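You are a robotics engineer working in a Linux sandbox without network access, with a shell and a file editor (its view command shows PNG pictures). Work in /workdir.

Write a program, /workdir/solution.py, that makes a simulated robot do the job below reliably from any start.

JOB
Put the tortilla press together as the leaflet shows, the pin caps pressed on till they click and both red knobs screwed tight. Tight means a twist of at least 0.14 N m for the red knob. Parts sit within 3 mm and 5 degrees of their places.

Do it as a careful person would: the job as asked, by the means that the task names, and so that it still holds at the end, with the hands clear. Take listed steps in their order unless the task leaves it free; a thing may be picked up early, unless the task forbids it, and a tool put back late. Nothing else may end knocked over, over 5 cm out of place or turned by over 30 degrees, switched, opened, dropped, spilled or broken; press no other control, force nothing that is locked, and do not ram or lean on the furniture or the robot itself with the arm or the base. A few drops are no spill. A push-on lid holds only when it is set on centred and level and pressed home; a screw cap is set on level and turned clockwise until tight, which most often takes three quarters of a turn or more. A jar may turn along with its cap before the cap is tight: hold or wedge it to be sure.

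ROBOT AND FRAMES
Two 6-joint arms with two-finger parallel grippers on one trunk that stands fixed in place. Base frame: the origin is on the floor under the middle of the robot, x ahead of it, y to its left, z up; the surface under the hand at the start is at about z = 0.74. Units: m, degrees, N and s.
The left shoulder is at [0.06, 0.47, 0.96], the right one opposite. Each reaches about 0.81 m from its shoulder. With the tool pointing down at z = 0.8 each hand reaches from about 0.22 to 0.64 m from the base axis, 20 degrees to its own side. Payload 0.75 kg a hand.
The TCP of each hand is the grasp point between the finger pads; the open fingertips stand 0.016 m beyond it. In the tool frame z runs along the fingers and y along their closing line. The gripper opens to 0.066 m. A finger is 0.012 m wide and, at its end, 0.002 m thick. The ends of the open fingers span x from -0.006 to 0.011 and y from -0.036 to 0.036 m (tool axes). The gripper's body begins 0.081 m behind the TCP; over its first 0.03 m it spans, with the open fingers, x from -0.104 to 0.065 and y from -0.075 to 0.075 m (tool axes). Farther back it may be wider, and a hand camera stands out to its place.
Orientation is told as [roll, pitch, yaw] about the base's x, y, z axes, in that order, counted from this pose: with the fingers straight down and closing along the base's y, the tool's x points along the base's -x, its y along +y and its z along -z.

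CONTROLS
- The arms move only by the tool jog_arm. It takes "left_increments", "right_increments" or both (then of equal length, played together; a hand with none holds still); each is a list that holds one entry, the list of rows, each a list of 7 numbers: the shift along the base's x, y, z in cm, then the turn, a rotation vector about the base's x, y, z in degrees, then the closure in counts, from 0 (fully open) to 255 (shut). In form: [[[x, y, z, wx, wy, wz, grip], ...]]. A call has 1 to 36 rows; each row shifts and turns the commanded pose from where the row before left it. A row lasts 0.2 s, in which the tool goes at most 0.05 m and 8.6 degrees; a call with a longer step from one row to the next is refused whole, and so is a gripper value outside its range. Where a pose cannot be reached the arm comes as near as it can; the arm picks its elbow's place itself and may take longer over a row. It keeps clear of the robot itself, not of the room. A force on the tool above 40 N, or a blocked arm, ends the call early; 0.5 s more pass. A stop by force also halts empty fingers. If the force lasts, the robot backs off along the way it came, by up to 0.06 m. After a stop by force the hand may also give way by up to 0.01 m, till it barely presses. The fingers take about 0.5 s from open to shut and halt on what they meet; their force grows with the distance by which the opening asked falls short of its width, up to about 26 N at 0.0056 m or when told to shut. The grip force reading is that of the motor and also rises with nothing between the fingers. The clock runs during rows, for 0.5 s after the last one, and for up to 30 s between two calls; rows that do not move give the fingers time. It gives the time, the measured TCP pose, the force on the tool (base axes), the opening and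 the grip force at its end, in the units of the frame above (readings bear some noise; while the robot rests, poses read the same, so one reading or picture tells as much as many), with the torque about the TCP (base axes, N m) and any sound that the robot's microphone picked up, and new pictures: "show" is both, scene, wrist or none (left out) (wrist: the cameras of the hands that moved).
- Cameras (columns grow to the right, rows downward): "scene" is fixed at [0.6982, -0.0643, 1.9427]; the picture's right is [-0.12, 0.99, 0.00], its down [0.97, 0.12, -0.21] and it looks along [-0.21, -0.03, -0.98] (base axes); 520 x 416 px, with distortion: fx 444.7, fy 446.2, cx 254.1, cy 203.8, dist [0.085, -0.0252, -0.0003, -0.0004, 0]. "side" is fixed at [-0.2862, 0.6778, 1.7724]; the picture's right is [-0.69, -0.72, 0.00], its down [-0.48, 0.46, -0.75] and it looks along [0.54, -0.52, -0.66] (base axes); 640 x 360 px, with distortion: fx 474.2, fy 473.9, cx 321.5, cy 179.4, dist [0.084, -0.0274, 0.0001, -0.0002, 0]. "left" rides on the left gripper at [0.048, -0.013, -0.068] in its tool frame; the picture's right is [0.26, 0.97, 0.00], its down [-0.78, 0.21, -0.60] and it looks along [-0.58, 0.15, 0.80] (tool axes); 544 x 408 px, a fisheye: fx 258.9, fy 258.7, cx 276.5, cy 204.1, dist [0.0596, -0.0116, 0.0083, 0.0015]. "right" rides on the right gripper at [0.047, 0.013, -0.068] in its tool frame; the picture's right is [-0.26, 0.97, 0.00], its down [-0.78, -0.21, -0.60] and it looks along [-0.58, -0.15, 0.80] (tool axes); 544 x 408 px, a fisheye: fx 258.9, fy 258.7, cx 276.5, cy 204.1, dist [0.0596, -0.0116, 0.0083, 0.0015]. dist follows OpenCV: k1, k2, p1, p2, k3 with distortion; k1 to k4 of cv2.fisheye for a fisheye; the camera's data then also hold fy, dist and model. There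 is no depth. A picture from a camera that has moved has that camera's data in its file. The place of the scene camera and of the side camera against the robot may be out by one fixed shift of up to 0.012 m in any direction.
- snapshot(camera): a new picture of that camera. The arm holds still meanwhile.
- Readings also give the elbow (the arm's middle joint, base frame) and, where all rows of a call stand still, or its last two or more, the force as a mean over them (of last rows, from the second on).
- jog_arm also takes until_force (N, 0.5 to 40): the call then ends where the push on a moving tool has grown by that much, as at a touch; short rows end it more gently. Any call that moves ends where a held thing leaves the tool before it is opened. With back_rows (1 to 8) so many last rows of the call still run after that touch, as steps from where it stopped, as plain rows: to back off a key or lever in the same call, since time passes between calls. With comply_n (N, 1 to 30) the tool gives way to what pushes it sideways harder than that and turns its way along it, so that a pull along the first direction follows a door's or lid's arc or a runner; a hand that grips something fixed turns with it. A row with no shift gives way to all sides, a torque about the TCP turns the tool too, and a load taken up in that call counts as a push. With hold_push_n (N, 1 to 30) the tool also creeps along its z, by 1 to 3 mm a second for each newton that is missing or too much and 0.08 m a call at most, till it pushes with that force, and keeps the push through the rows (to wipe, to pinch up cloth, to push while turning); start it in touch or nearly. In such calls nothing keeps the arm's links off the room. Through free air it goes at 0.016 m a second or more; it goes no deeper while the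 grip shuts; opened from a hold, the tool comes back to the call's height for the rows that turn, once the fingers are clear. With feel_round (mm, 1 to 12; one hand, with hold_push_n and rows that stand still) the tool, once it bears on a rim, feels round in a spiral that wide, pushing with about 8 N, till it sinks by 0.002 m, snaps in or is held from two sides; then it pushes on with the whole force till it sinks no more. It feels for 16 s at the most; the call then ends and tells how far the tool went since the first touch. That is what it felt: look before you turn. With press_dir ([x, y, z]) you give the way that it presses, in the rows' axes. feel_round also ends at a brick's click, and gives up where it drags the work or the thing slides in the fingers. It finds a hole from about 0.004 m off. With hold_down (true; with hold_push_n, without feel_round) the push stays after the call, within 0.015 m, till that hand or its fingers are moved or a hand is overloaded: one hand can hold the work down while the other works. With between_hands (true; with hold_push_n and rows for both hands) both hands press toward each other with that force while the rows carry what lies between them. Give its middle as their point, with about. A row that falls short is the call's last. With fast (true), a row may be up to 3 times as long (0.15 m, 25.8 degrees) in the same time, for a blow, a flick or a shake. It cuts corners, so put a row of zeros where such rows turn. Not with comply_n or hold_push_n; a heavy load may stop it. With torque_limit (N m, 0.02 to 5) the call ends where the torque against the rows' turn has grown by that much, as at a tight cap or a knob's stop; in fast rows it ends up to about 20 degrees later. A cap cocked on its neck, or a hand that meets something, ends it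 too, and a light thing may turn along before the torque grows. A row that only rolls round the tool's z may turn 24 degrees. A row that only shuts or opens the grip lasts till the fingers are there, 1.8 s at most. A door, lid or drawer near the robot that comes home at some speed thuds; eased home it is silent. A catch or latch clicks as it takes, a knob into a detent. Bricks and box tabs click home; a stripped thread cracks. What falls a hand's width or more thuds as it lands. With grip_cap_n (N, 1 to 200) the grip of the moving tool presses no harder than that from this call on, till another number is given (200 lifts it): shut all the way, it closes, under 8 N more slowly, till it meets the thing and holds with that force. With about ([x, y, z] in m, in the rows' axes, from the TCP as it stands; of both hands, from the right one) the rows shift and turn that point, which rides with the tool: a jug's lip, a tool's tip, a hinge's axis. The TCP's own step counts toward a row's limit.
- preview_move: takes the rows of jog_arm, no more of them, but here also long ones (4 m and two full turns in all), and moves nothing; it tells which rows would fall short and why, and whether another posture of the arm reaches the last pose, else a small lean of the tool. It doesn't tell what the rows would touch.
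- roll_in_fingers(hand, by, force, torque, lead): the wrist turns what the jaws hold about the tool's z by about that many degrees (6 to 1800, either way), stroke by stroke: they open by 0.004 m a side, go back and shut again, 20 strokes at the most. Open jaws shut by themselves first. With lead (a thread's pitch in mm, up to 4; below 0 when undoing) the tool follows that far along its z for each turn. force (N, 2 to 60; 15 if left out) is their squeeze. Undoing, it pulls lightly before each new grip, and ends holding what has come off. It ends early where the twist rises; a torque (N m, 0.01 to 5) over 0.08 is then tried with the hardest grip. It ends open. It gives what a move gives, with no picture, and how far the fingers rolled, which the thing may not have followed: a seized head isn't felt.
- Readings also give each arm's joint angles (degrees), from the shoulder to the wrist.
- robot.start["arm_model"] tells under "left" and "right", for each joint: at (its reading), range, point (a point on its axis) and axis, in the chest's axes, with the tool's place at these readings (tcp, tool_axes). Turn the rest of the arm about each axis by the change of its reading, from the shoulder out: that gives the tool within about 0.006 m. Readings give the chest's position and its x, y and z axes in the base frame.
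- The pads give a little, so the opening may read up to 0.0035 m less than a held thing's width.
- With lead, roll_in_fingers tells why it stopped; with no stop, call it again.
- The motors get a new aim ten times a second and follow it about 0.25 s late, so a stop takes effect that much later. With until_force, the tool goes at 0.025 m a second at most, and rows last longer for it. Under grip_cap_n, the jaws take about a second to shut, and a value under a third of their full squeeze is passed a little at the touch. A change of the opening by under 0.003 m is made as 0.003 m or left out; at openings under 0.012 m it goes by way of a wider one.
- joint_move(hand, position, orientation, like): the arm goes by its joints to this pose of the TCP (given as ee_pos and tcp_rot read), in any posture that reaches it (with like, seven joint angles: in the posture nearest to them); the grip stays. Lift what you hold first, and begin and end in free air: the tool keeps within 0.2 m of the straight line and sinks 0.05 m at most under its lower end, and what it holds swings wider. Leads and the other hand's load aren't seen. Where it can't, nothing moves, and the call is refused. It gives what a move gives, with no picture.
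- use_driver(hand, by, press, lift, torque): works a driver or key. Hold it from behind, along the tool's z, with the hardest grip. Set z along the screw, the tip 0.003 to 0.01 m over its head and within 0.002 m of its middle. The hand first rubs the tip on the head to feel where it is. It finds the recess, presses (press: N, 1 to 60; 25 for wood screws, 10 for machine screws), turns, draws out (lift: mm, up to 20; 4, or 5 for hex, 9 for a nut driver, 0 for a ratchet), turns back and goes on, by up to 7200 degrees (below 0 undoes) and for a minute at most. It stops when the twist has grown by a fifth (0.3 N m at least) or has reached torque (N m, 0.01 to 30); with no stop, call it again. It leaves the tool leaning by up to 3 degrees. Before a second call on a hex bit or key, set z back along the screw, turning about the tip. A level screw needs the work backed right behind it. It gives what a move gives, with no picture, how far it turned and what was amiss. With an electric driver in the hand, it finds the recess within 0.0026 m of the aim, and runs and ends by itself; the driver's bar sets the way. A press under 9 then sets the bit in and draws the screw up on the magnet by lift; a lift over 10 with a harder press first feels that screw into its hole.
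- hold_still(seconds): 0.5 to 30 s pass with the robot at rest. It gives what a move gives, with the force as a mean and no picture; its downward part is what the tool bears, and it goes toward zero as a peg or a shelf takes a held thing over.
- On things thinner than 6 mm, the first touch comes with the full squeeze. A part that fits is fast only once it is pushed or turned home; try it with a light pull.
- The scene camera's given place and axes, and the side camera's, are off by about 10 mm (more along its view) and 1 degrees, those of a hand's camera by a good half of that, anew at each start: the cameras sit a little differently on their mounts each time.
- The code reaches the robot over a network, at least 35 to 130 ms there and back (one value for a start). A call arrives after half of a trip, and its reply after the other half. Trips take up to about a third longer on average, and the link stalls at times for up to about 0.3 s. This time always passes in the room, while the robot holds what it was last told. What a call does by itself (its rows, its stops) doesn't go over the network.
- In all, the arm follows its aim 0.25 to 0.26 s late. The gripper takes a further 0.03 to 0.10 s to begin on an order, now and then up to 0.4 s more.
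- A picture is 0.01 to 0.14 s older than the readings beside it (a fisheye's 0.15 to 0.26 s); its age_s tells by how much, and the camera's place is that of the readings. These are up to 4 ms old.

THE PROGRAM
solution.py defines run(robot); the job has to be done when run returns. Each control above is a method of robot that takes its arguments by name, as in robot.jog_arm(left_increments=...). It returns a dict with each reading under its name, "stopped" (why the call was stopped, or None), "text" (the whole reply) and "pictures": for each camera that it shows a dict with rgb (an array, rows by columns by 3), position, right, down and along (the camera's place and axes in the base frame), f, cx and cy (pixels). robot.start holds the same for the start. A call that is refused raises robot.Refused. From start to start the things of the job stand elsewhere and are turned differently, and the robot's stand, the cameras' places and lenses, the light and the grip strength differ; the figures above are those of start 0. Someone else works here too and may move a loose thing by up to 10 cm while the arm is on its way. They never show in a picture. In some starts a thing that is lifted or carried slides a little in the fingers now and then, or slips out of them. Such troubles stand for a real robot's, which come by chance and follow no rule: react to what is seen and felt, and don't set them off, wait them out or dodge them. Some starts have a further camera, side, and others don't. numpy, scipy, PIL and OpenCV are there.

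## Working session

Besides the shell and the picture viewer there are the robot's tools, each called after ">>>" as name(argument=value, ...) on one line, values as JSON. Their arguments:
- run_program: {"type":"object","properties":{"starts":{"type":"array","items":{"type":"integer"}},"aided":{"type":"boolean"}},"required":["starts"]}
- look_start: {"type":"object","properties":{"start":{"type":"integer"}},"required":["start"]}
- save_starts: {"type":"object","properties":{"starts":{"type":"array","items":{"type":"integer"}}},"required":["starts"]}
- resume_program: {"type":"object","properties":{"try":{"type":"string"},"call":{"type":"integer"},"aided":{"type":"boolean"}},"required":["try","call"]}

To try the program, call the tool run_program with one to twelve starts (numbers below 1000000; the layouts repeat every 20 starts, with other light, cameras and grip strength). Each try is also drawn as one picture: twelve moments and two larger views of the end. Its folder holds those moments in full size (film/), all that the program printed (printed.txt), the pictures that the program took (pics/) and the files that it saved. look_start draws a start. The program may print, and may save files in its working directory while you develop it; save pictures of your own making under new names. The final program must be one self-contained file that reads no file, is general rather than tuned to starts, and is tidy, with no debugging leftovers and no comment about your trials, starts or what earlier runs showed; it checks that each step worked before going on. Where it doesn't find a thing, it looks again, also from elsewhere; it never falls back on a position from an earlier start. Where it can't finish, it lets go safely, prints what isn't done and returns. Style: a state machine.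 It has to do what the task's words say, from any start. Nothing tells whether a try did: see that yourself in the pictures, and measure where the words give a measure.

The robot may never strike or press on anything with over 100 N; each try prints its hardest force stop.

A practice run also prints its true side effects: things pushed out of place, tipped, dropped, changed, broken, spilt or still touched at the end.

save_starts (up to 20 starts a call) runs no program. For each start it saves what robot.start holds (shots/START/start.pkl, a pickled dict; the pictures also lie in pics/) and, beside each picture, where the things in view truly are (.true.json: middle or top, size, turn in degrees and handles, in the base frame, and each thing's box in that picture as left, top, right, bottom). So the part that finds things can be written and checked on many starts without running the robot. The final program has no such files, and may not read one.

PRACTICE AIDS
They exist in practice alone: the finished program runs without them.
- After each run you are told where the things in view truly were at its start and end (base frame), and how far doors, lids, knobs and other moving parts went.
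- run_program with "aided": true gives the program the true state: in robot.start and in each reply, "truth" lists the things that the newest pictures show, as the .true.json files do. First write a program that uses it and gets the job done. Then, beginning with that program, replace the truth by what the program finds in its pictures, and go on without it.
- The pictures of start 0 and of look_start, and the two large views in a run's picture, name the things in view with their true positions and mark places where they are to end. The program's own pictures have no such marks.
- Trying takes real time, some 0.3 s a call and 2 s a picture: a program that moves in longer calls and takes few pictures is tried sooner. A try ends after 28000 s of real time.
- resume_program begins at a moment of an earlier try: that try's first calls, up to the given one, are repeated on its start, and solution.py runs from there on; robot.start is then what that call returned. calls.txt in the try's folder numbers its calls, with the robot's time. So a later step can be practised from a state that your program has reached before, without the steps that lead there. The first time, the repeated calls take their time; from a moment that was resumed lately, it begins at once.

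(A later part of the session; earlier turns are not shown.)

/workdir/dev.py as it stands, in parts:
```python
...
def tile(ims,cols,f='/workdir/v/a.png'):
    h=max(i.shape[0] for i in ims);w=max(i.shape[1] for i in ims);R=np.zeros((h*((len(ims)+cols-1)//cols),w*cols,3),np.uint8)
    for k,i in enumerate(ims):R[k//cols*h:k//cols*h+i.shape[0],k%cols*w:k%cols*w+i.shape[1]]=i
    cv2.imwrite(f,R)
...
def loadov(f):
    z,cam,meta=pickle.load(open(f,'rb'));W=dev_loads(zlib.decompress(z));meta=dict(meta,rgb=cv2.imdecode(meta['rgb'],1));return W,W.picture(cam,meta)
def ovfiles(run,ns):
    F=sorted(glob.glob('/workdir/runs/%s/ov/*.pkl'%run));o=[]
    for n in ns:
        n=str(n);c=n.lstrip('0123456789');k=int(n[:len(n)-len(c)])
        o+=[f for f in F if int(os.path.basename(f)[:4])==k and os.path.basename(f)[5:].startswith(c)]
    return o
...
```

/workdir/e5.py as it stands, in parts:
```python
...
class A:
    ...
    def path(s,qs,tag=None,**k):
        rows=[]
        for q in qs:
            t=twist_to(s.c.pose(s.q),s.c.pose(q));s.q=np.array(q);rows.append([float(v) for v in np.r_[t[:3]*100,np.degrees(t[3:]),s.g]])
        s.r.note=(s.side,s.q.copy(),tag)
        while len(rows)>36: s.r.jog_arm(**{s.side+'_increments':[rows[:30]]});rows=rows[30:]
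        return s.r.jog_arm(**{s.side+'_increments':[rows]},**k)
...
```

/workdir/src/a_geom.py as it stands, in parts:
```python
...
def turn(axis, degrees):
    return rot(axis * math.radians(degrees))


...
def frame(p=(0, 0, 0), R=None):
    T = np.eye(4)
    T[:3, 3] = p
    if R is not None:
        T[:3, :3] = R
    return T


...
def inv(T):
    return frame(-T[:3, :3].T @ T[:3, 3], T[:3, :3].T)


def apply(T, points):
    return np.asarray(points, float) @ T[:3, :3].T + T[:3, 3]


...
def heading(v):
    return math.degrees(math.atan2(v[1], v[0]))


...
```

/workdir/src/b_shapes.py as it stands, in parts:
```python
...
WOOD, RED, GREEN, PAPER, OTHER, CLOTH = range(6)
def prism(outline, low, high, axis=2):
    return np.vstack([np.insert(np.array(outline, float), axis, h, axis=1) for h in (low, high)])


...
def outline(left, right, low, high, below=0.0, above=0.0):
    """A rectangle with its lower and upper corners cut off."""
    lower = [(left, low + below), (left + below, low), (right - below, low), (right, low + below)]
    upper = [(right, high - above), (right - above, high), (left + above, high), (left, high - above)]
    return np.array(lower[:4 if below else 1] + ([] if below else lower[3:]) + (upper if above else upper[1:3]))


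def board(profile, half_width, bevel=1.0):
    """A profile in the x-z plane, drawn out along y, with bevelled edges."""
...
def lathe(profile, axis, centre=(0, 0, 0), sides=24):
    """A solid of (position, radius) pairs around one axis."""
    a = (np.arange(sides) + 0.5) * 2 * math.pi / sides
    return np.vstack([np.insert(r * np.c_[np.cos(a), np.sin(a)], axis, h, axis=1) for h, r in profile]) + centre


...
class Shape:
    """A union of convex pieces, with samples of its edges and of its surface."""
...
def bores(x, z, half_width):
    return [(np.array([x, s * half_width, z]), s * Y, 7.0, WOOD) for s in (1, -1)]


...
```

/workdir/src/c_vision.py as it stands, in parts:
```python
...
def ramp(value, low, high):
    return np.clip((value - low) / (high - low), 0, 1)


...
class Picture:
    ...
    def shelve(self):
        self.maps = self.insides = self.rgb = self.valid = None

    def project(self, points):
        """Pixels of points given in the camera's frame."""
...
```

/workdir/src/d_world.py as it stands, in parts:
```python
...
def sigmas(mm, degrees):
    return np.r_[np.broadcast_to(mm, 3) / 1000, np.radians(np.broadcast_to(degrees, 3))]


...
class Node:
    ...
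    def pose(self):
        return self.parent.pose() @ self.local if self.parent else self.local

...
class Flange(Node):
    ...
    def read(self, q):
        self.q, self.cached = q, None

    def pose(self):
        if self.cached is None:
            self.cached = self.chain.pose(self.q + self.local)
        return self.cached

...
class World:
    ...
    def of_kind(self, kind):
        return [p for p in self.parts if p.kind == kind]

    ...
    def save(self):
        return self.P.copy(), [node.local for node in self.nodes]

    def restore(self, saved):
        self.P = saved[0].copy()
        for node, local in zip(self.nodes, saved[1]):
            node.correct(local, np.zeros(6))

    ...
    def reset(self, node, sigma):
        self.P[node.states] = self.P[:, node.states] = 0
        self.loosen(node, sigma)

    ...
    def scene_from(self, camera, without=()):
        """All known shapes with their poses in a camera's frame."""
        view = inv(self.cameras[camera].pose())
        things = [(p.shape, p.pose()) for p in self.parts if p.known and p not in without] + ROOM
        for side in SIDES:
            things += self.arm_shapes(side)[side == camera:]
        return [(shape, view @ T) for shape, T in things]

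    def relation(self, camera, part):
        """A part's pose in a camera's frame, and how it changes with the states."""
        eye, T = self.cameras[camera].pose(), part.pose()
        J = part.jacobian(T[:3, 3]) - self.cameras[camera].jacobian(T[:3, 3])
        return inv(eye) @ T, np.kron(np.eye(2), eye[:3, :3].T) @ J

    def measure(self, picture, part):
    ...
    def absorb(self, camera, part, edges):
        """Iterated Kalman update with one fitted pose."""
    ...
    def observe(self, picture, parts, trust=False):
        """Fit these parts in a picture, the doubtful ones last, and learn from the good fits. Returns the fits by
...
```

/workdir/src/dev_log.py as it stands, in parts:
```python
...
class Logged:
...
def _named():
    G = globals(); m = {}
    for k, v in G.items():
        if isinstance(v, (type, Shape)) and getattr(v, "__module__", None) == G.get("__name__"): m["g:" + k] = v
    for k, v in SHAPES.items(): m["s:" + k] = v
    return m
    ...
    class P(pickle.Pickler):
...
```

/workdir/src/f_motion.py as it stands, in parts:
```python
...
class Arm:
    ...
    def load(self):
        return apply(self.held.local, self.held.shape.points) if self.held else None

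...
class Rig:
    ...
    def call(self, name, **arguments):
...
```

View /workdir/v/a.png

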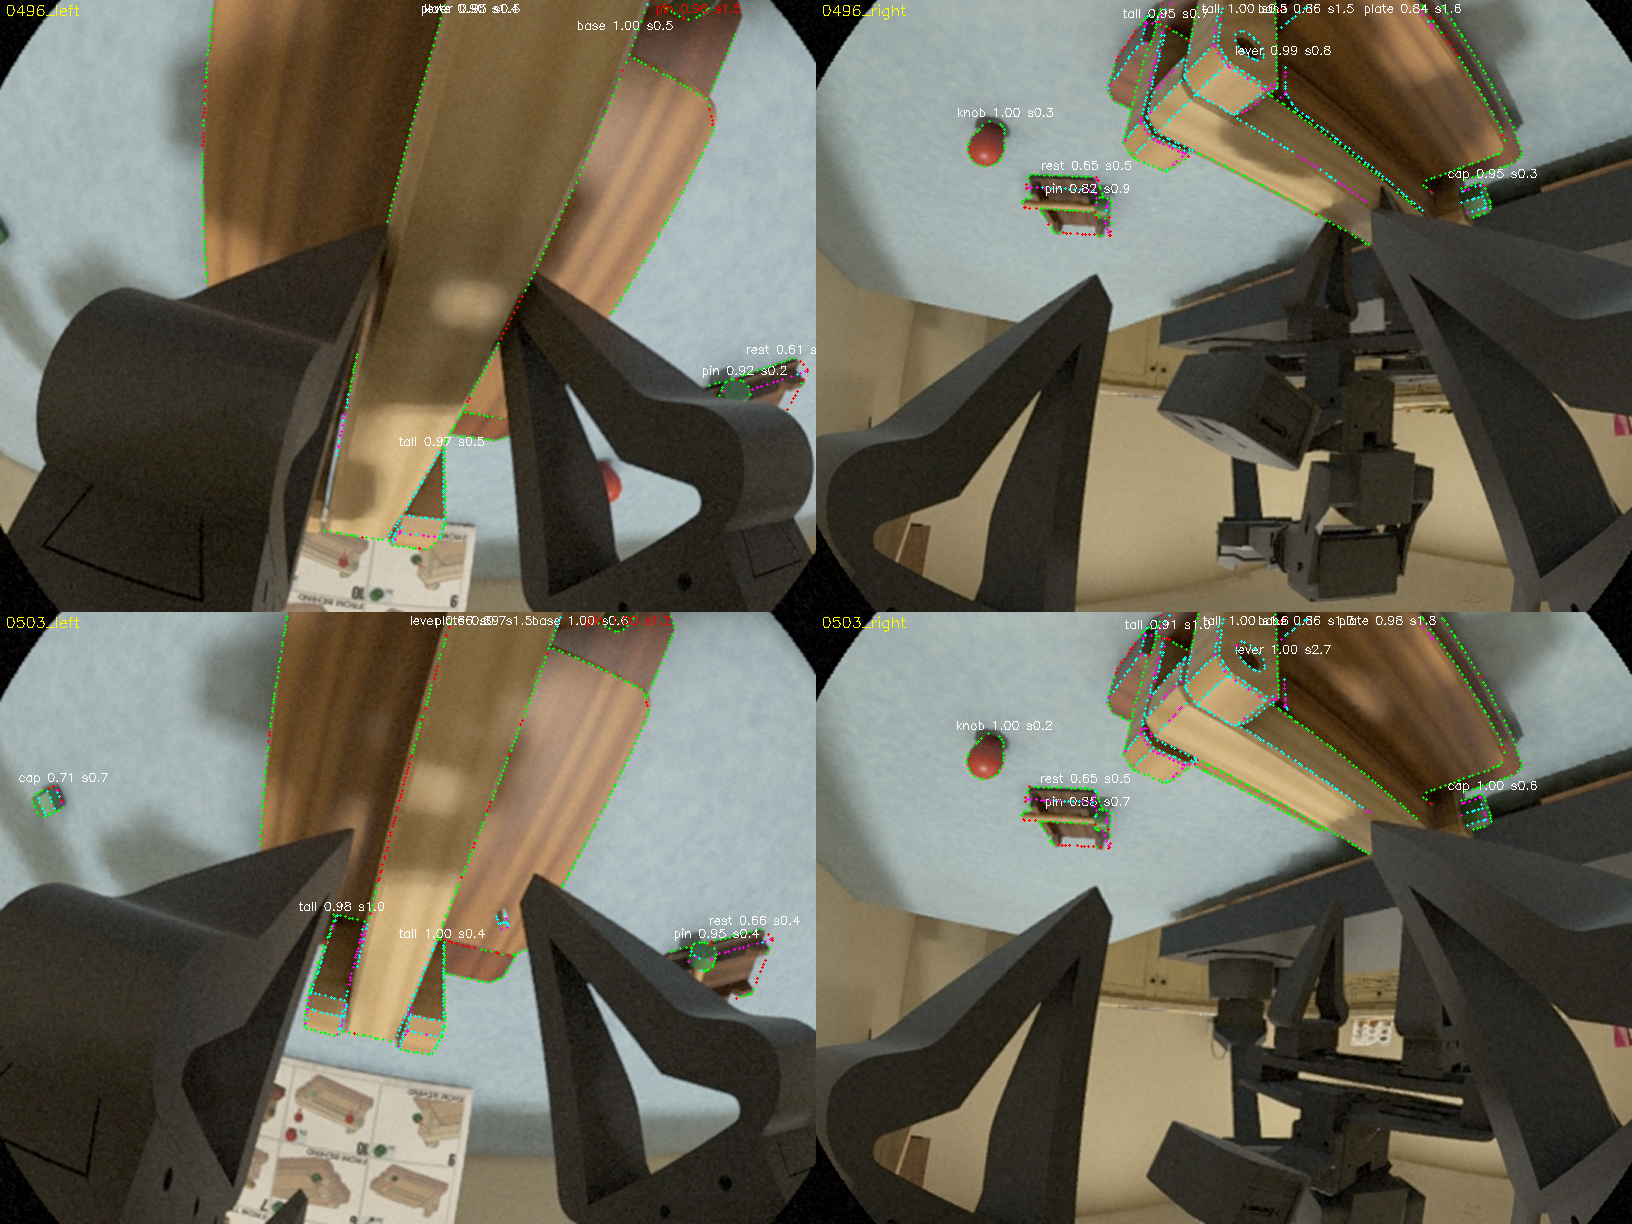

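```bash
cd /workdir && export OMP_NUM_THREADS=1 && cat dev.py | head -60; cat t25.py | head -50; python3 - <<'E'
import json,glob
for f in sorted(glob.glob('shots/*/pics/*scene*.true.json'))[:2]:
    for t in json.load(open(f)) if isinstance(json.load(open(f)),list) else json.load(open(f)).get('things',[]):
        print(str(t)[:200])
    break
E
```

```text
"""dev helpers: loads src modules into one namespace"""
import glob,pickle,json,time,sys,os
for f in sorted(glob.glob('/workdir/src/[a-z]_*.py')): exec(compile(open(f).read(),f,'exec'))
exec(compile(open('/workdir/src/dev_log.py').read(),'dev_log.py','exec'))
from kin import readlog,dec
VERB=[0]
def note(*a):
    if VERB[0]:print(*a)
np.set_printoptions(precision=2,suppress=True,linewidth=200)
LAY=json.load(open('/workdir/layouts.json'))
NAMES={'press base':'base','short upright':'short','tall upright':'tall','pressing plate':'plate','press lever':'lever','hinge pin':'pin','red knob':'knob','pin cap':'cap','pin rest':'rest','leaflet':'leaflet'}
def truepose(t):
    k=NAMES[t['name']];x,y,z=t['centre'];a=t['yaw']
    if k=='plate':return flat(x,y,a)@frame((-0.02,0,0))
    if k=='pin':return flat(x,y,a+90,z)@frame((-0.0435,0,0))
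    if k=='cap':return flat(x,y,a+90,z)
    if k in('rest','leaflet'):return flat(x,y,a+90)
    return flat(x,y,a)
def truth(s):return [(NAMES[t['name']],truepose(t)) for t in LAY[str(s%20)]]
def canvas(pic,sc=2,g=0.7):return cv2.resize((255*(pic.raw[:,:,::-1]/255.)**g).astype(np.uint8),None,fx=sc,fy=sc,interpolation=cv2.INTER_CUBIC)
def drawfits(pic,fits,sc=2,im=None):
    im=canvas(pic,sc) if im is None else im
    for p,e in fits.items():
        uv=pic.project(apply(e.pose,e.points))
        for u,g,s in zip(uv,e.good,e.strong):
            c=((0,255,0) if s else (255,255,0)) if g>0.3 else ((0,0,255) if s else (255,0,255))
            cv2.circle(im,(int((u[0]+.5)*sc),int((u[1]+.5)*sc)),1 if sc>1.5 else 0,c,-1)
        c=uv.mean(0);cv2.putText(im,'%s %.2f s%.1f'%(p.kind,e.quality,e.surprise),(int(c[0]*sc)-30,int(uv[:,1].min()*sc)-4),0,0.4,(255,255,255) if getattr(e,'taken',1) else (0,0,255),1)
    return im
def tile(ims,cols,f='/workdir/v/a.png'):
    h=max(i.shape[0] for i in ims);w=max(i.shape[1] for i in ims);R=np.zeros((h*((len(ims)+cols-1)//cols),w*cols,3),np.uint8)
    for k,i in enumerate(ims):R[k//cols*h:k//cols*h+i.shape[0],k%cols*w:k%cols*w+i.shape[1]]=i
    cv2.imwrite(f,R)
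def replay(d):
    L=readlog(d);s=dict(L[0][2]);s['pictures']={c:dec(p) for c,p in s['pictures'].items()};W=World(s);pics=[]
    for n,k,r,note,t in L:
        if 'left_ee_pos' in r:W.set_state(W.read_state(r))
        for c,p in r['pictures'].items():pics.append(W.picture(c,dec(p)))
    return W,pics,L
def loadov(f):
    z,cam,meta=pickle.load(open(f,'rb'));W=dev_loads(zlib.decompress(z));meta=dict(meta,rgb=cv2.imdecode(meta['rgb'],1));return W,W.picture(cam,meta)
def ovfiles(run,ns):
    F=sorted(glob.glob('/workdir/runs/%s/ov/*.pkl'%run));o=[]
    for n in ns:
        n=str(n);c=n.lstrip('0123456789');k=int(n[:len(n)-len(c)])
        o+=[f for f in F if int(os.path.basename(f)[:4])==k and os.path.basename(f)[5:].startswith(c)]
    return o
def calls(run):
    f=open('/workdir/runs/%s/log.pkl'%run,'rb');L=[]
    while True:
        try:L.append(pickle.load(f))
        except EOFError:return L
class Replay:
    """a robot that gives back the logged replies"""
    class Refused(Exception):pass
    def __init__(s,run):
        s.d='/workdir/runs/%s/pics/'%run;s.L=calls(run);s.k=0;F=sorted(f[:-4] for f in os.listdir(s.d) if f.endswith('.png'))
        s.q={c:[f for f in F if f.endswith('_'+c)] for c in('scene','side','left','right')}
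        s.start=dict(s.L[0][2],pictures={c:s.pic(c) for c in s.q if s.q[c] and s.q[c][0].startswith('000')})
    def pic(s,c):
"""collect close-up samples per kind -> /tmp/samp_KIND.pkl"""
exec(open('/workdir/dev.py').read())
import re
rng=np.random.default_rng(1)
cands={k:[] for k in SHAPES}
for run in sorted(glob.glob('/workdir/runs/023_start*')):
    for l in open(run+'/notes.txt'):
        m=re.match(r'\[(\d+) \d+\] look (left|right) (.*)',l)
        if m:
            if run.endswith('9') and int(m[1])>580: continue
            for k,q,s in re.findall(r'(?<![!a-z])([a-z]+):([\d.]+)/(\d+)',m[3]):
                if int(s)>={'cap':45,'knob':55,'pin':70}.get(k,90) and float(q)>0.6:cands[k].append((run,int(m[1]),m[2]))
for k,c in cands.items():
    print(k,len(c))
pickle.dump(cands,open('/tmp/cands.pkl','wb'))
{'name': 'press base', 'centre': [0.546, -0.049, 0.756], 'size': [0.26, 0.18, 0.032], 'yaw': -67.0, 'tilt': 0, 'foot_top_z': [0.74, 0.772], 'box': [214, 202, 324, 292]}
{'name': 'short upright', 'centre': [0.366, 0.066, 0.781], 'size': [0.03, 0.02, 0.082], 'yaw': -24.0, 'tilt': 0, 'foot_top_z': [0.74, 0.822], 'box': [315, 176, 324, 195]}
{'name': 'tall upright', 'centre': [0.503, 0.187, 0.795], 'size': [0.03, 0.02, 0.11], 'yaw': 39.0, 'tilt': 0, 'foot_top_z': [0.74, 0.85], 'box': [349, 230, 371, 249]}
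{'name': 'short upright', 'centre': [0.493, -0.304, 0.781], 'size': [0.03, 0.02, 0.082], 'yaw': 132.0, 'tilt': 0, 'foot_top_z': [0.74, 0.822], 'box': [169, 206, 186, 223]}
{'name': 'tall upright', 'centre': [0.428, 0.173, 0.795], 'size': [0.03, 0.02, 0.11], 'yaw': 144.0, 'tilt': 0, 'foot_top_z': [0.74, 0.85], 'box': [346, 201, 366, 221]}
{'name': 'pressing plate', 'centre': [0.685, -0.444, 0.763], 'size': [0.21, 0.17, 0.046], 'yaw': -151.0, 'tilt': 0, 'foot_top_z': [0.74, 0.786], 'box': [77, 242, 159, 332]}
{'name': 'press lever', 'centre': [0.683, 0.312, 0.759], 'size': [0.281, 0.03, 0.038], 'yaw': -115.0, 'tilt': 0, 'foot_top_z': [0.74, 0.778], 'box': [349, 282, 454, 351]}
{'name': 'hinge pin', 'centre': [0.516, 0.331, 0.761], 'size': [0.022, 0.022, 0.099], 'yaw': -67.0, 'tilt': 90, 'foot_top_z': [0.75, 0.772], 'box': [400, 234, 418, 271]}
{'name': 'hinge pin', 'centre': [0.538, 0.28, 0.761], 'size': [0.022, 0.022, 0.099], 'yaw': -67.0, 'tilt': 90, 'foot_top_z': [0.75, 0.772], 'box': [380, 240, 399, 277]}
{'name': 'red knob', 'centre': [0.467, -0.5, 0.758], 'size': [0.034, 0.034, 0.036], 'yaw': 153.0, 'tilt': 0, 'foot_top_z': [0.74, 0.776], 'box': [103, 193, 116, 205]}
{'name': 'red knob', 'centre': [0.303, 0.233, 0.758], 'size': [0.034, 0.034, 0.036], 'yaw': 66.0, 'tilt': 0, 'foot_top_z': [0.74, 0.776], 'box': [371, 166, 384, 179]}
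{'name': 'pin cap', 'centre': [0.455, -0.38, 0.751], 'size': [0.022, 0.022, 0.018], 'yaw': -124.0, 'tilt': 90, 'foot_top_z': [0.74, 0.762], 'box': [149, 196, 160, 206]}
{'name': 'pin cap', 'centre': [0.413, -0.471, 0.751], 'size': [0.022, 0.022, 0.018], 'yaw': -64.0, 'tilt': 90, 'foot_top_z': [0.74, 0.762], 'box': [120, 179, 129, 188]}
{'name': 'pin rest', 'centre': [0.529, 0.307, 0.751], 'size': [0.11, 0.075, 0.022], 'yaw': -67.0, 'tilt': 0, 'foot_top_z': [0.74, 0.762], 'box': [375, 239, 423, 276]}
```

```bash
cd /workdir && export OMP_NUM_THREADS=1 && cat > z1.py <<'E'
"""z1.py scale  run:call[l|r]:x0,y0,x1,y1 ... : raw zooms, beside them with the model's edges"""
exec(open('/workdir/dev.py').read())
sc=int(sys.argv[1]);ims=[]
for a in sys.argv[2:]:
    run,c,box=a.split(':');x0,y0,x1,y1=map(int,box.split(','))
    W,pic=loadov(ovfiles(run,[c])[0]);fits=W.observe(pic,sorted(W.parts[1:],key=lambda p:p.parent in W.hands.values()))
    im=cv2.resize((255*(pic.raw[y0:y1,x0:x1,::-1]/255.)**0.7).astype(np.uint8),None,fx=sc,fy=sc,interpolation=cv2.INTER_CUBIC);im2=im.copy()
    for p,e in fits.items():
        for u,g,s in zip(pic.project(apply(e.pose,e.points)),e.good,e.strong):
            cv2.circle(im2,(int((u[0]+.5-x0)*sc),int((u[1]+.5-y0)*sc)),2,((0,255,0) if s else (255,255,0)) if g>0.3 else ((0,0,255) if s else (255,0,255)),-1)
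    ims+=[im,im2]
tile(ims,int(os.environ.get('C',2)))
E
C=4 python3 z1.py 4 024_start17:503l:190,160,310,310 024_start17:503r:180,0,300,130 024_start17:496l:220,0,340,130 024_start17:496l:190,250,310,380
```

```text
(no output)
```

View /workdir/v/a.png

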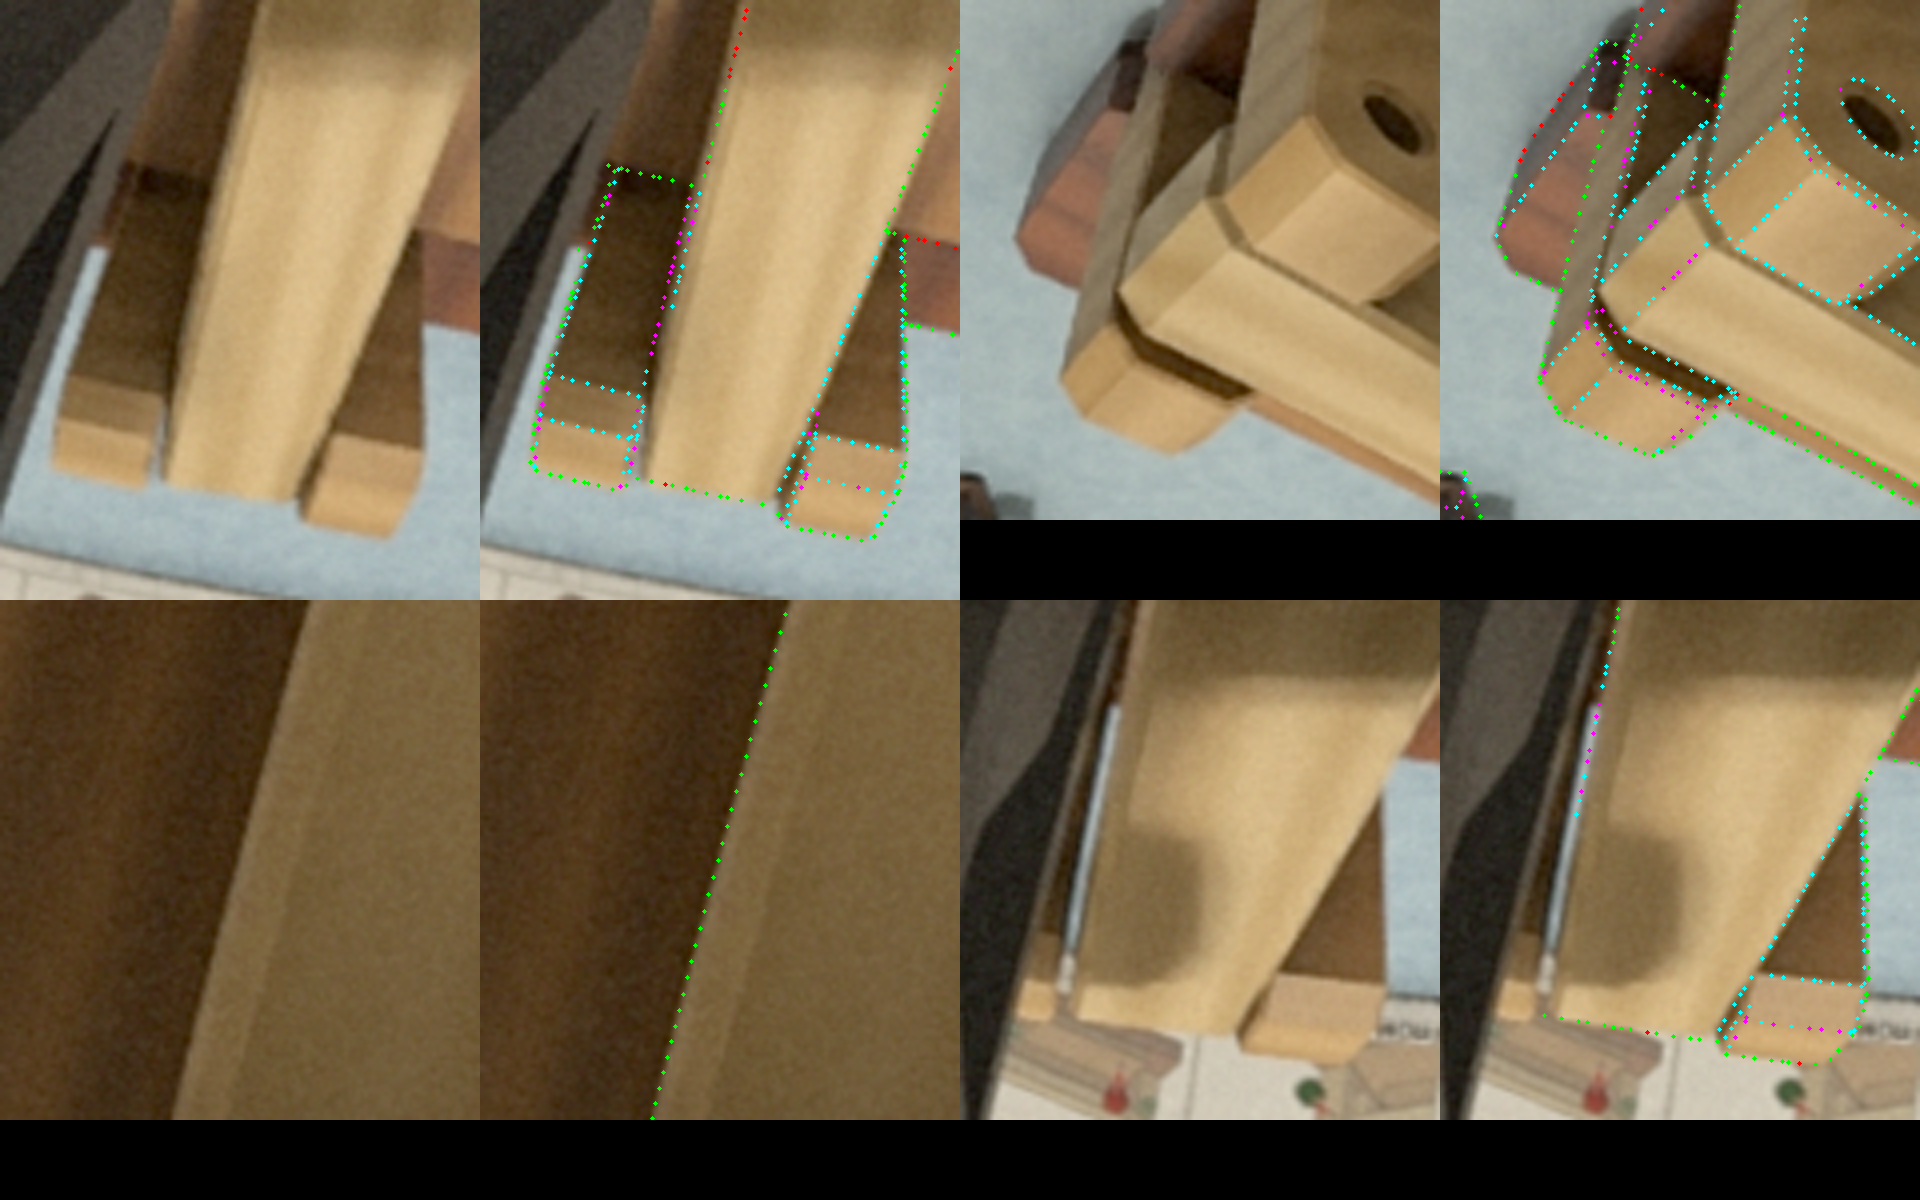

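```bash
cd /workdir && export OMP_NUM_THREADS=1 && cat t26.py; sed -n '1,/^SLOT_X/p' src/b_shapes.py | cut -c1-170
```

```text
"""t26.py kind : refine dims"""
exec(open('/workdir/dev.py').read())
kind=sys.argv[1];N=int(sys.argv[2]) if len(sys.argv)>2 else 50
cands=pickle.load(open('/tmp/cands.pkl','rb'))[kind];rng=np.random.default_rng(1)
S=[]
for i in rng.permutation(len(cands))[:N]:
    run,n,cam=cands[i];F=ovfiles(os.path.basename(run),[str(n)+cam[0]])
    if not F:continue
    W,pic=loadov(F[0]);fits=W.observe(pic,sorted(W.parts[1:],key=lambda p:p.parent in W.hands.values()))
    P=[p for p in fits if p.kind==kind and fits[p].taken]
    if not P:continue
    p=max(P,key=lambda p:fits[p].support);C,A=W.relation(cam,p)
    if abs(p.pose()[2,2])<0.9 and kind not in('cap','pin'):continue
    S.append((pic,C,A@W.P@A.T+np.diag(sigmas(1.2,0.5)**2),W.scene_from(cam,[p]),F[0]))
print(kind,len(S))
def lever(H,ch,bev,hz,hx,sx,sh,L,hr):
    return Shape([(board(outline(-L,L,0,H,ch,ch),15,bev),WOOD),(lathe([(0,2.7),(sh,2.7)],2,(sx,0,H),12),OTHER)],"pale",[(np.array([hx,s*15,hz]),s*Y,hr,WOOD) for s in(1,-1)],step=1.5,skin=20)
def plate(T,cc,x0,rc,tz,tc,hx,hz,sx,sy,sh,hw,bev,sb):
    slab=prism(outline(-85,85,-85,85,cc,cc),0,T) if sb<0.02 else np.vstack([prism(outline(-85,85,-85,85,cc,cc),sb,T-sb),prism(outline(-85+sb,85-sb,-85+sb,85-sb,cc-.4*sb,cc-.4*sb),0,T)])
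    rib=board(np.array([(x0,T),(85,T),(85,46),(x0+rc,46),(x0,46-rc)],float),hw,bev)
    tongue=board(np.array([(85,tz),(125-tc,tz),(125,tz+tc),(125,46-tc),(125-tc,46),(85,46)],float),hw,bev)
    return Shape([(slab,WOOD),(rib,WOOD),(tongue,WOOD),(lathe([(0,2.7),(sh,2.7)],2,(sx,sy,T),12),OTHER)],"plate",bores(hx,hz,hw),step=1.5,skin=20)
def upright(H):
    def f(foot,neck,nw,ch,bev,hz,hr):
        pieces=[board(outline(-15,15,0,foot),10,bev),board(outline(-15,15,foot,neck),nw,bev),board(outline(-15,15,neck,H,above=ch),10,bev)]
        return Shape([(v,WOOD) for v in pieces],"pale",[(np.array([0,s*10,H-hz]),s*Y,hr,WOOD) for s in(1,-1)],skin=20)
    return f
def knob(r0,z1,r1,z2,r2,r3):return Shape([(lathe([(0,r0),(z1,r1),(z2,r2),(36,r3)],2),RED)],"red",skin=20)
def cap(r,l,hr):return Shape([(lathe([(-l,r/math.cos(math.pi/8)),(l,r/math.cos(math.pi/8))],0,sides=8),GREEN)],"green",[(np.array([-l,0,0]),-X,hr,GREEN)],step=0.7,skin=20)
def pin(r,h,rs,c,rt):return Shape([(lathe([(-6,r),(h,r)],0),GREEN),(lathe([(h,rs),(93-c,rs),(93,rt)],0),WOOD)],"pale",skin=20)
M={'lever':(lever,dict(H=28,ch=5,bev=1,hz=14,hx=-126,sx=120,sh=10,L=140.5,hr=7)),
 'plate':(plate,dict(T=16,cc=8,x0=-68,rc=6,tz=18,tc=6,hx=110,hz=32,sx=-55.5,sy=-58,sh=10,hw=15,bev=0.01,sb=0.0)),
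 'tall':(upright(110),dict(foot=10,neck=34,nw=6,ch=7,bev=1,hz=18,hr=7)),'short':(upright(82),dict(foot=10,neck=34,nw=6,ch=7,bev=1,hz=18,hr=7)),
 'knob':(knob,dict(r0=8.7,z1=20.3,r1=16.4,z2=29.8,r2=15.4,r3=10.3)),'cap':(cap,dict(r=11,l=9,hr=7)),'pin':(pin,dict(r=11,h=6,rs=5,c=2.5,rt=3))}
make,par=M[kind]
def ev(par):
    sh=make(**par);tot=n=0
    for pic,C,cover,oth,f in S:
        r=fit_shape(pic,sh,C,cover,oth,np.random.default_rng(0))
        if r:
            e=r[1];tot+=np.sum((np.exp(-0.5*(e.miss/0.8)**2)*ramp(e.found,0.1,0.4)-0.3)*e.seen);n+=e.seen.sum()
    return tot/len(S),tot/n+0.3
if len(sys.argv)>3:par.update(eval(sys.argv[3]))
best=ev(par);print(best)
for rnd,steps in enumerate(((-2,-1,1,2),(-0.5,0.5))):
  for k in par:
    vals={0:best}
    for d in steps:
        d*=0.5 if k in('bev','sb','hw','nw','r','rs') else 1
        if k in('bev','sb','c') and par[k]+d<0.01:continue
        try:vals[d]=ev({**par,k:par[k]+d})
        except Exception as e:pass
    d=max(vals,key=lambda d:vals[d][0]);print(k,par[k],' '.join('%+.1f:%.1f'%(a,vals[a][0]-best[0]) for a in sorted(vals) if a),flush=True) if rnd==0 else None
    if vals[d][0]>best[0]+0.05:par[k]+=d;best=vals[d]
print(par,best)
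# ---------------------------------------------------------------- shapes of the parts, in mm

WOOD, RED, GREEN, PAPER, OTHER, CLOTH = range(6)


def prism(outline, low, high, axis=2):
    return np.vstack([np.insert(np.array(outline, float), axis, h, axis=1) for h in (low, high)])


def block(low, high):
    return np.array(list(itertools.product(*zip(low, high))), float)


def outline(left, right, low, high, below=0.0, above=0.0):
    """A rectangle with its lower and upper corners cut off."""
    lower = [(left, low + below), (left + below, low), (right - below, low), (right, low + below)]
    upper = [(right, high - above), (right - above, high), (left + above, high), (left, high - above)]
    return np.array(lower[:4 if below else 1] + ([] if below else lower[3:]) + (upper if above else upper[1:3]))


def board(profile, half_width, bevel=1.0):
    """A profile in the x-z plane, drawn out along y, with bevelled edges."""
    along = unit(np.roll(profile, -1, 0) - profile)
    inward = np.c_[-along[:, 1], along[:, 0]]
    before = np.roll(inward, 1, 0)
    inner = profile + bevel * (inward + before) / (1 + np.sum(inward * before, 1, keepdims=True))
    return np.vstack([prism(profile, bevel - half_width, half_width - bevel, 1),
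                      prism(inner, -half_width, half_width, 1)])


def lathe(profile, axis, centre=(0, 0, 0), sides=24):
    """A solid of (position, radius) pairs around one axis."""
    a = (np.arange(sides) + 0.5) * 2 * math.pi / sides
    return np.vstack([np.insert(r * np.c_[np.cos(a), np.sin(a)], axis, h, axis=1) for h, r in profile]) + centre


def spread(count):
    return (np.arange(count) * 0.618034 + 0.3) % 1


class Shape:
    """A union of convex pieces, with samples of its edges and of its surface."""

    def __init__(self, pieces, material=None, holes=(), boxes=None, step=1.0, skin=90, rounded=False):
        self.material, self.holes, self.step = material, holes, step / 1000
        self.pieces = [v / 1000 for v, _ in pieces]
        self.colours = [c for _, c in pieces]
        hulls = [ConvexHull(v) for v in self.pieces]
        self.planes = [h.equations[np.unique(h.equations.round(5), axis=0, return_index=True)[1]] for h in hulls]
        self.balls = np.array([self.ball(v) for v in self.pieces])
        self.bound = self.ball(np.vstack(self.pieces))
        spans = np.array(boxes) / 1000 if boxes else np.array([(v.min(0), v.max(0)) for v in self.pieces])
        self.boxes = [(s.mean(0), (s[1] - s[0]) / 2) for s in spans]
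        self.boxed = boxes is not None or all(len(p) < 20 for p in self.planes) and material != "paper"
        if material:
            self.sample_edges(hulls, holes)
            self.sample_skin(hulls, skin)
            self.smooth |= rounded
            self.points = np.vstack([self.skin, self.P[self.rank < 150 / len(self.P)]])

    @staticmethod
    def ball(points):
        centre = (points.min(0) + points.max(0)) / 2
        return np.r_[centre, norm(points - centre, axis=1).max()]

    def sample_edges(self, hulls, holes):
        rows = []
        for hull, colour in zip(hulls, self.colours):
            normals = hull.equations[:, :3]
            for i, k in itertools.product(range(len(normals)), range(3)):
                j = hull.neighbors[i, k]
                if j > i and normals[i] @ normals[j] < 0.9999:
                    a, b = hull.points[np.delete(hull.simplices[i], k)]
                    n = max(1, round(norm(b - a) / self.step))
                    same = np.r_[unit(b - a), normals[i], normals[j], colour]
                    rows.append(np.c_[np.linspace(a, b, 2 * n + 1)[1::2], np.tile(same, (n, 1))])
        E = np.vstack(rows)
        for one, two in ((slice(6, 9), slice(9, 12)), (slice(9, 12), slice(6, 9))):
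            n1, n2 = E[:, one], E[:, two]
            onward = unit(n2 - n1 * np.sum(n1 * n2, 1, keepdims=True))
            E = E[~self.inside(E[:, :3] + 2e-4 * onward - 2e-5 * n1) & ~self.inside(E[:, :3] + 2e-4 * n1 - 2e-5 * onward)]
        solid = len(E)
        for centre, normal, radius, colour in holes:
            ring = unit(lathe([(0, 1)], int(np.argmax(np.abs(normal))), sides=round(6.28e-3 * radius / self.step)))
            same = np.tile(np.r_[normal, normal, colour], (len(ring), 1))
            E = np.vstack([E, np.c_[(centre + ring * radius) / 1000, np.cross(normal, ring), same]])
        self.P, self.T, self.A, self.B = E[:, :3], E[:, 3:6], E[:, 6:9], E[:, 9:12]
        self.colour, self.rank = E[:, 12].astype(int), spread(len(E))
        self.mark = (np.arange(len(E)) >= solid) | (self.colour == OTHER)
        self.smooth = (np.sum(self.A * self.B, 1) > 0.8) & (np.arange(len(E)) < solid)

    def sample_skin(self, hulls, count):
        faces = np.vstack([h.points[h.simplices] for h in hulls])
        normals = np.vstack([h.equations[:, :3] for h in hulls])
        colours = np.concatenate([[c] * len(h.simplices) for h, c in zip(hulls, self.colours)])
        area = norm(np.cross(faces[:, 1] - faces[:, 0], faces[:, 2] - faces[:, 0]), axis=1) / 2
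        rng = np.random.default_rng(0)
        pick = rng.choice(len(area), 20 * count, p=area / area.sum())
        points = np.einsum("ij,ijk->ik", rng.dirichlet(np.ones(3), len(pick)), faces[pick])
        outer = ~self.inside(points + 1e-4 * normals[pick])
        points, pick = points[outer], pick[outer]
        both, chosen, gap = np.c_[points, normals[pick] * 0.15 * self.bound[3]], [], np.inf
        for _ in range(count):
            chosen.append(np.argmax(gap))
            gap = np.minimum(gap, norm(both - both[chosen[-1]], axis=1))
        owner = np.argmin(norm(both[:, None] - both[chosen], axis=2), 1)
        share = np.bincount(owner, minlength=count) * area.sum() / len(outer)
        self.skin, self.skin_colour = points[chosen], colours[pick[chosen]]
        self.skin_area = normals[pick[chosen]] * share[:, None]

    def inside(self, points):
        return np.any([(points @ p[:, :3].T + p[:, 3]).max(1) < 0 for p in self.planes], 0)

    def distance(self, points):
        """Signed distance of points from the shape, on the safe side."""
        if not self.boxed:
            return np.min([(points @ p[:, :3].T + p[:, 3]).max(1) for p in self.planes], 0)
        gaps = [np.abs(points - centre) - half for centre, half in self.boxes]
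        return np.min([norm(np.maximum(g, 0), axis=1) + np.minimum(g.max(1), 0) for g in gaps], 0)

    def cast(self, origin, rays):
        """Distance along each unit ray to the shape; infinite where it misses."""
        found = np.full(len(rays), np.inf)
        to = self.balls[:, :3] - origin
        ahead = rays @ to.T
        near = (np.sum(to * to, 1) - np.maximum(ahead, 0) ** 2 < self.balls[:, 3] ** 2)
        for k in np.flatnonzero(near.any(0)):
            planes, which = self.planes[k], np.flatnonzero(near[:, k])
            slope = rays[which] @ planes[:, :3].T
            t = -(planes[:, :3] @ origin + planes[:, 3]) / np.where(np.abs(slope) < 1e-12, 1e-12, slope)
            enter, leave = np.where(slope < 0, t, 0).max(1), np.where(slope < 0, np.inf, t).min(1)
            found[which] = np.minimum(found[which], np.where(np.maximum(enter, 0) < leave, enter, np.inf))
        return found


SLOT_X, SLOT_Y, BASE_TOP = 109.7, 26.5, 32.0
```

```bash
cd /workdir && export OMP_NUM_THREADS=1 && cat > t27.py <<'E'
"""t27.py : lever at rest; single-view estimates with several shapes"""
exec(open('/workdir/dev.py').read())
import re
S=[]
if not os.path.exists('/tmp/lev.pkl'):
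  for s in (6,7,11,12,13,14,15,16,17,19,10):
    run='024_start%d'%s;L=open('/workdir/runs/%s/notes.txt'%run).read().split('\n')
    ev=[(int(m[1]),m[2]) for l in L for m in [re.match(r'\[(\d+) \d+\] (left lever|examined lever) at',l)] if m]
    groups=[]
    for n,k in ev:
        if k=='left lever':
            if groups and groups[-1][-1]==n-1:groups[-1].append(n)
            else:groups.append([n])
        else:groups.append([n])
    for g in groups:
        G=[]
        for f in ovfiles(run,g[-1:]):
            W,pic=loadov(f);lv=W.of_kind('lever')[0]
            W.observe(pic,[p for p in W.parts[1:] if p is not lv]);base=W.of_kind('base')[0]
            seatp=frame((0.016,0,0.078));loc=lv.local.copy()
            lv.local=frame((loc[0,3],loc[1,3],0.078),turn(Z,heading(loc[:3,0])));W.reset(lv,sigmas(0,0))
            C,A=W.relation(pic.camera,lv);RB=(inv(W.cameras[pic.camera].pose())@base.pose())
            pic.shelve();G.append((f,C,A@W.P@A.T,RB,[(k,T) for sh,T in W.scene_from(pic.camera,[lv]) for k in [[n for n,v in _named().items() if v is sh]]]))
        S.append((s,g,G))
  pickle.dump(S,open('/tmp/lev.pkl','wb'))
S=pickle.load(open('/tmp/lev.pkl','rb'));print(len(S),sum(len(g[2]) for g in S))
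E
time python3 t27.py
```

```text
47 94
real	0m15.412s
user	0m11.235s
sys	0m0.306s
```

```bash
cd /workdir && export OMP_NUM_THREADS=1 && cat > t28.py <<'E'
"""t28.py : lever at rest; single-view estimates with several shapes"""
exec(open('/workdir/dev.py').read())
S=pickle.load(open('/tmp/lev.pkl','rb'))
def bar(L,z0,z1,ch,by,bz):
    p=outline(-L,L,z0,z1,ch,ch)
    if by<0.02:return prism(p,-15,15,1)
    q=board(p,15,bz);n=len(p)*2;q[:n,1]=np.sign(q[:n,1])*(15-by);return q
def lever(L=140.5,z0=0,z1=28,ch=7,by=1,bz=1,hz=14,sx=120):
    return Shape([(bar(L,z0,z1,ch,by,bz),WOOD),(lathe([(0,2.7),(38-z1,2.7)],2,(sx,0,z1),12),OTHER)],"pale",bores(-126,hz,15),step=1.5,skin=20)
M=eval(sys.argv[1]);shapes=[lever(**m) for m in M]
R=[[] for m in M]
for s,g,G in S:
    rows=[[] for m in M]
    for f,*_ in G:
        W,pic=loadov(f);lv=W.of_kind('lever')[0]
        W.observe(pic,[p for p in W.parts[1:] if p is not lv]);base=W.of_kind('base')[0]
        loc=lv.local.copy();lv.local=frame((loc[0,3],loc[1,3],0.078),turn(Z,heading(loc[:3,0])));saved=W.save()
        for k,sh in enumerate(shapes):
            lv.shape=sh;out=[]
            for sz in (0.1,2.0):
                W.restore(saved);W.reset(lv,sigmas((3,2,sz),(0.1,0.1,0.7)));W.rng=np.random.default_rng(0)
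                e=W.measure(pic,lv)
                if e is None:out+=[np.nan]*5;continue
                W.absorb(pic.camera,lv,e);sd=np.sqrt(np.diag(W.P)[lv.states])*1000
                out+=[lv.local[0,3]*1000-16,sd[0],lv.local[2,3]*1000-78,e.quality,np.sum((np.exp(-0.5*(e.miss/0.8)**2)*ramp(e.found,0.1,0.4))*e.seen*e.rim)/max(np.sum(e.seen*e.rim),1)]
            rows[k].append(out)
    for k in range(len(M)):R[k].append(rows[k])
for m,r in zip(M,R):
    r=np.array(r);d=r[:,0,0]-r[:,1,0];d2=r[:,0,5]-r[:,1,5]
    print(m,'dx rms %.2f med %.2f | free z: %.2f+-%.2f dx %.2f | q %.3f rim %.3f free %.3f sd %.2f'%(np.sqrt(np.nanmean(d**2)),np.nanmedian(abs(d)),np.nanmean(r[...,7]),np.nanstd(r[...,7]),np.nanmedian(abs(d2)),np.nanmean(r[...,3]),np.nanmean(r[...,4]),np.nanmean(r[...,9]),np.nanmedian(r[...,1])))
pickle.dump(R,open('/tmp/R.pkl','wb'))
E
time python3 t28.py "[dict(z1=26,ch=6,by=0,hz=13),dict(z0=1,z1=27,ch=6,by=0),dict(by=0),dict(by=1,bz=1),dict(by=1.5,bz=1.5),dict(by=2,bz=2),dict(by=2,bz=1),dict(by=1,bz=1,ch=6),dict(by=1.5,bz=1.5,ch=6),dict(by=1,bz=1,ch=5)]"
```

```text
{'z1': 26, 'ch': 6, 'by': 0, 'hz': 13} dx rms 2.57 med 1.88 | free z: 0.79+-1.10 dx 1.96 | q 0.928 rim 0.806 free 0.833 sd 0.41
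{'z0': 1, 'z1': 27, 'ch': 6, 'by': 0} dx rms 1.73 med 1.12 | free z: -0.06+-1.10 dx 1.76 | q 0.919 rim 0.790 free 0.830 sd 0.40
{'by': 0} dx rms 2.05 med 1.37 | free z: -0.35+-1.37 dx 2.35 | q 0.856 rim 0.722 free 0.762 sd 0.41
{'by': 1, 'bz': 1} dx rms 1.85 med 1.17 | free z: 1.61+-3.32 dx 3.44 | q 0.902 rim 0.762 free 0.673 sd 0.41
{'by': 1.5, 'bz': 1.5} dx rms 1.51 med 1.26 | free z: -0.29+-1.42 dx 2.18 | q 0.944 rim 0.833 free 0.809 sd 0.43
{'by': 2, 'bz': 2} dx rms 1.34 med 1.15 | free z: 0.97+-1.04 dx 0.94 | q 0.931 rim 0.854 free 0.871 sd 0.45
{'by': 2, 'bz': 1} dx rms 1.39 med 0.89 | free z: -0.04+-1.08 dx 1.88 | q 0.929 rim 0.794 free 0.822 sd 0.41
{'by': 1, 'bz': 1, 'ch': 6} dx rms 1.83 med 0.42 | free z: 1.39+-3.17 dx 3.66 | q 0.895 rim 0.764 free 0.689 sd 0.40
{'by': 1.5, 'bz': 1.5, 'ch': 6} dx rms 1.64 med 0.57 | free z: -0.46+-1.24 dx 1.93 | q 0.948 rim 0.840 free 0.817 sd 0.42
{'by': 1, 'bz': 1, 'ch': 5} dx rms 2.47 med 0.87 | free z: 1.28+-3.07 dx 4.93 | q 0.899 rim 0.763 free 0.697 sd 0.41
real	0m53.897s
user	0m46.441s
sys	0m0.244s
```

```bash
cd /workdir && export OMP_NUM_THREADS=1 && time python3 t28.py "[dict(by=2,bz=2,ch=6),dict(by=2,bz=2,ch=5),dict(by=1.75,bz=1.75,ch=6),dict(by=2,bz=1.5,ch=6),dict(by=2.5,bz=2,ch=6),dict(by=2.5,bz=1.5,ch=6),dict(by=2,bz=2,ch=6,z1=28.5),dict(by=2,bz=2,ch=6,z1=29),dict(by=2,bz=2,ch=6,z1=29,z0=0.5),dict(by=2,bz=2,ch=6,z1=28.5,z0=0.5),dict(by=2,bz=2,ch=7,z1=29),dict(by=2,bz=1.5,ch=6.5),dict(by=2,bz=1,ch=6)]"
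```

```text
{'by': 2, 'bz': 2, 'ch': 6} dx rms 1.18 med 0.33 | free z: 0.93+-1.03 dx 0.64 | q 0.932 rim 0.858 free 0.878 sd 0.43
{'by': 2, 'bz': 2, 'ch': 5} dx rms 1.91 med 1.09 | free z: 0.86+-1.10 dx 1.43 | q 0.934 rim 0.856 free 0.871 sd 0.44
{'by': 1.75, 'bz': 1.75, 'ch': 6} dx rms 1.54 med 0.43 | free z: 0.22+-1.05 dx 1.14 | q 0.943 rim 0.861 free 0.854 sd 0.42
{'by': 2, 'bz': 1.5, 'ch': 6} dx rms 1.87 med 0.45 | free z: 0.65+-1.17 dx 0.68 | q 0.944 rim 0.862 free 0.854 sd 0.42
{'by': 2.5, 'bz': 2, 'ch': 6} dx rms 1.40 med 0.32 | free z: 2.00+-1.58 dx 2.50 | q 0.924 rim 0.832 free 0.807 sd 0.42
{'by': 2.5, 'bz': 1.5, 'ch': 6} dx rms 2.15 med 0.53 | free z: 0.30+-0.94 dx 0.83 | q 0.943 rim 0.860 free 0.879 sd 0.41
{'by': 2, 'bz': 2, 'ch': 6, 'z1': 28.5} dx rms 1.98 med 0.38 | free z: 0.31+-1.08 dx 0.71 | q 0.943 rim 0.861 free 0.869 sd 0.42
{'by': 2, 'bz': 2, 'ch': 6, 'z1': 29} dx rms 2.06 med 0.77 | free z: -0.28+-1.21 dx 0.74 | q 0.925 rim 0.801 free 0.845 sd 0.43
{'by': 2, 'bz': 2, 'ch': 6, 'z1': 29, 'z0': 0.5} dx rms 1.83 med 0.75 | free z: -0.08+-1.12 dx 0.57 | q 0.940 rim 0.839 free 0.865 sd 0.42
{'by': 2, 'bz': 2, 'ch': 6, 'z1': 28.5, 'z0': 0.5} dx rms 2.03 med 0.48 | free z: 0.50+-1.01 dx 0.60 | q 0.941 rim 0.870 free 0.877 sd 0.43
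{'by': 2, 'bz': 2, 'ch': 7, 'z1': 29} dx rms 1.87 med 0.72 | free z: -0.23+-1.20 dx 1.07 | q 0.922 rim 0.797 free 0.836 sd 0.43
{'by': 2, 'bz': 1.5, 'ch': 6.5} dx rms 2.03 med 0.95 | free z: 0.67+-1.18 dx 0.98 | q 0.945 rim 0.861 free 0.854 sd 0.42
{'by': 2, 'bz': 1, 'ch': 6} dx rms 2.08 med 0.77 | free z: -0.09+-1.04 dx 1.29 | q 0.928 rim 0.795 free 0.829 sd 0.41
real	1m6.011s
user	0m57.108s
sys	0m0.317s
```

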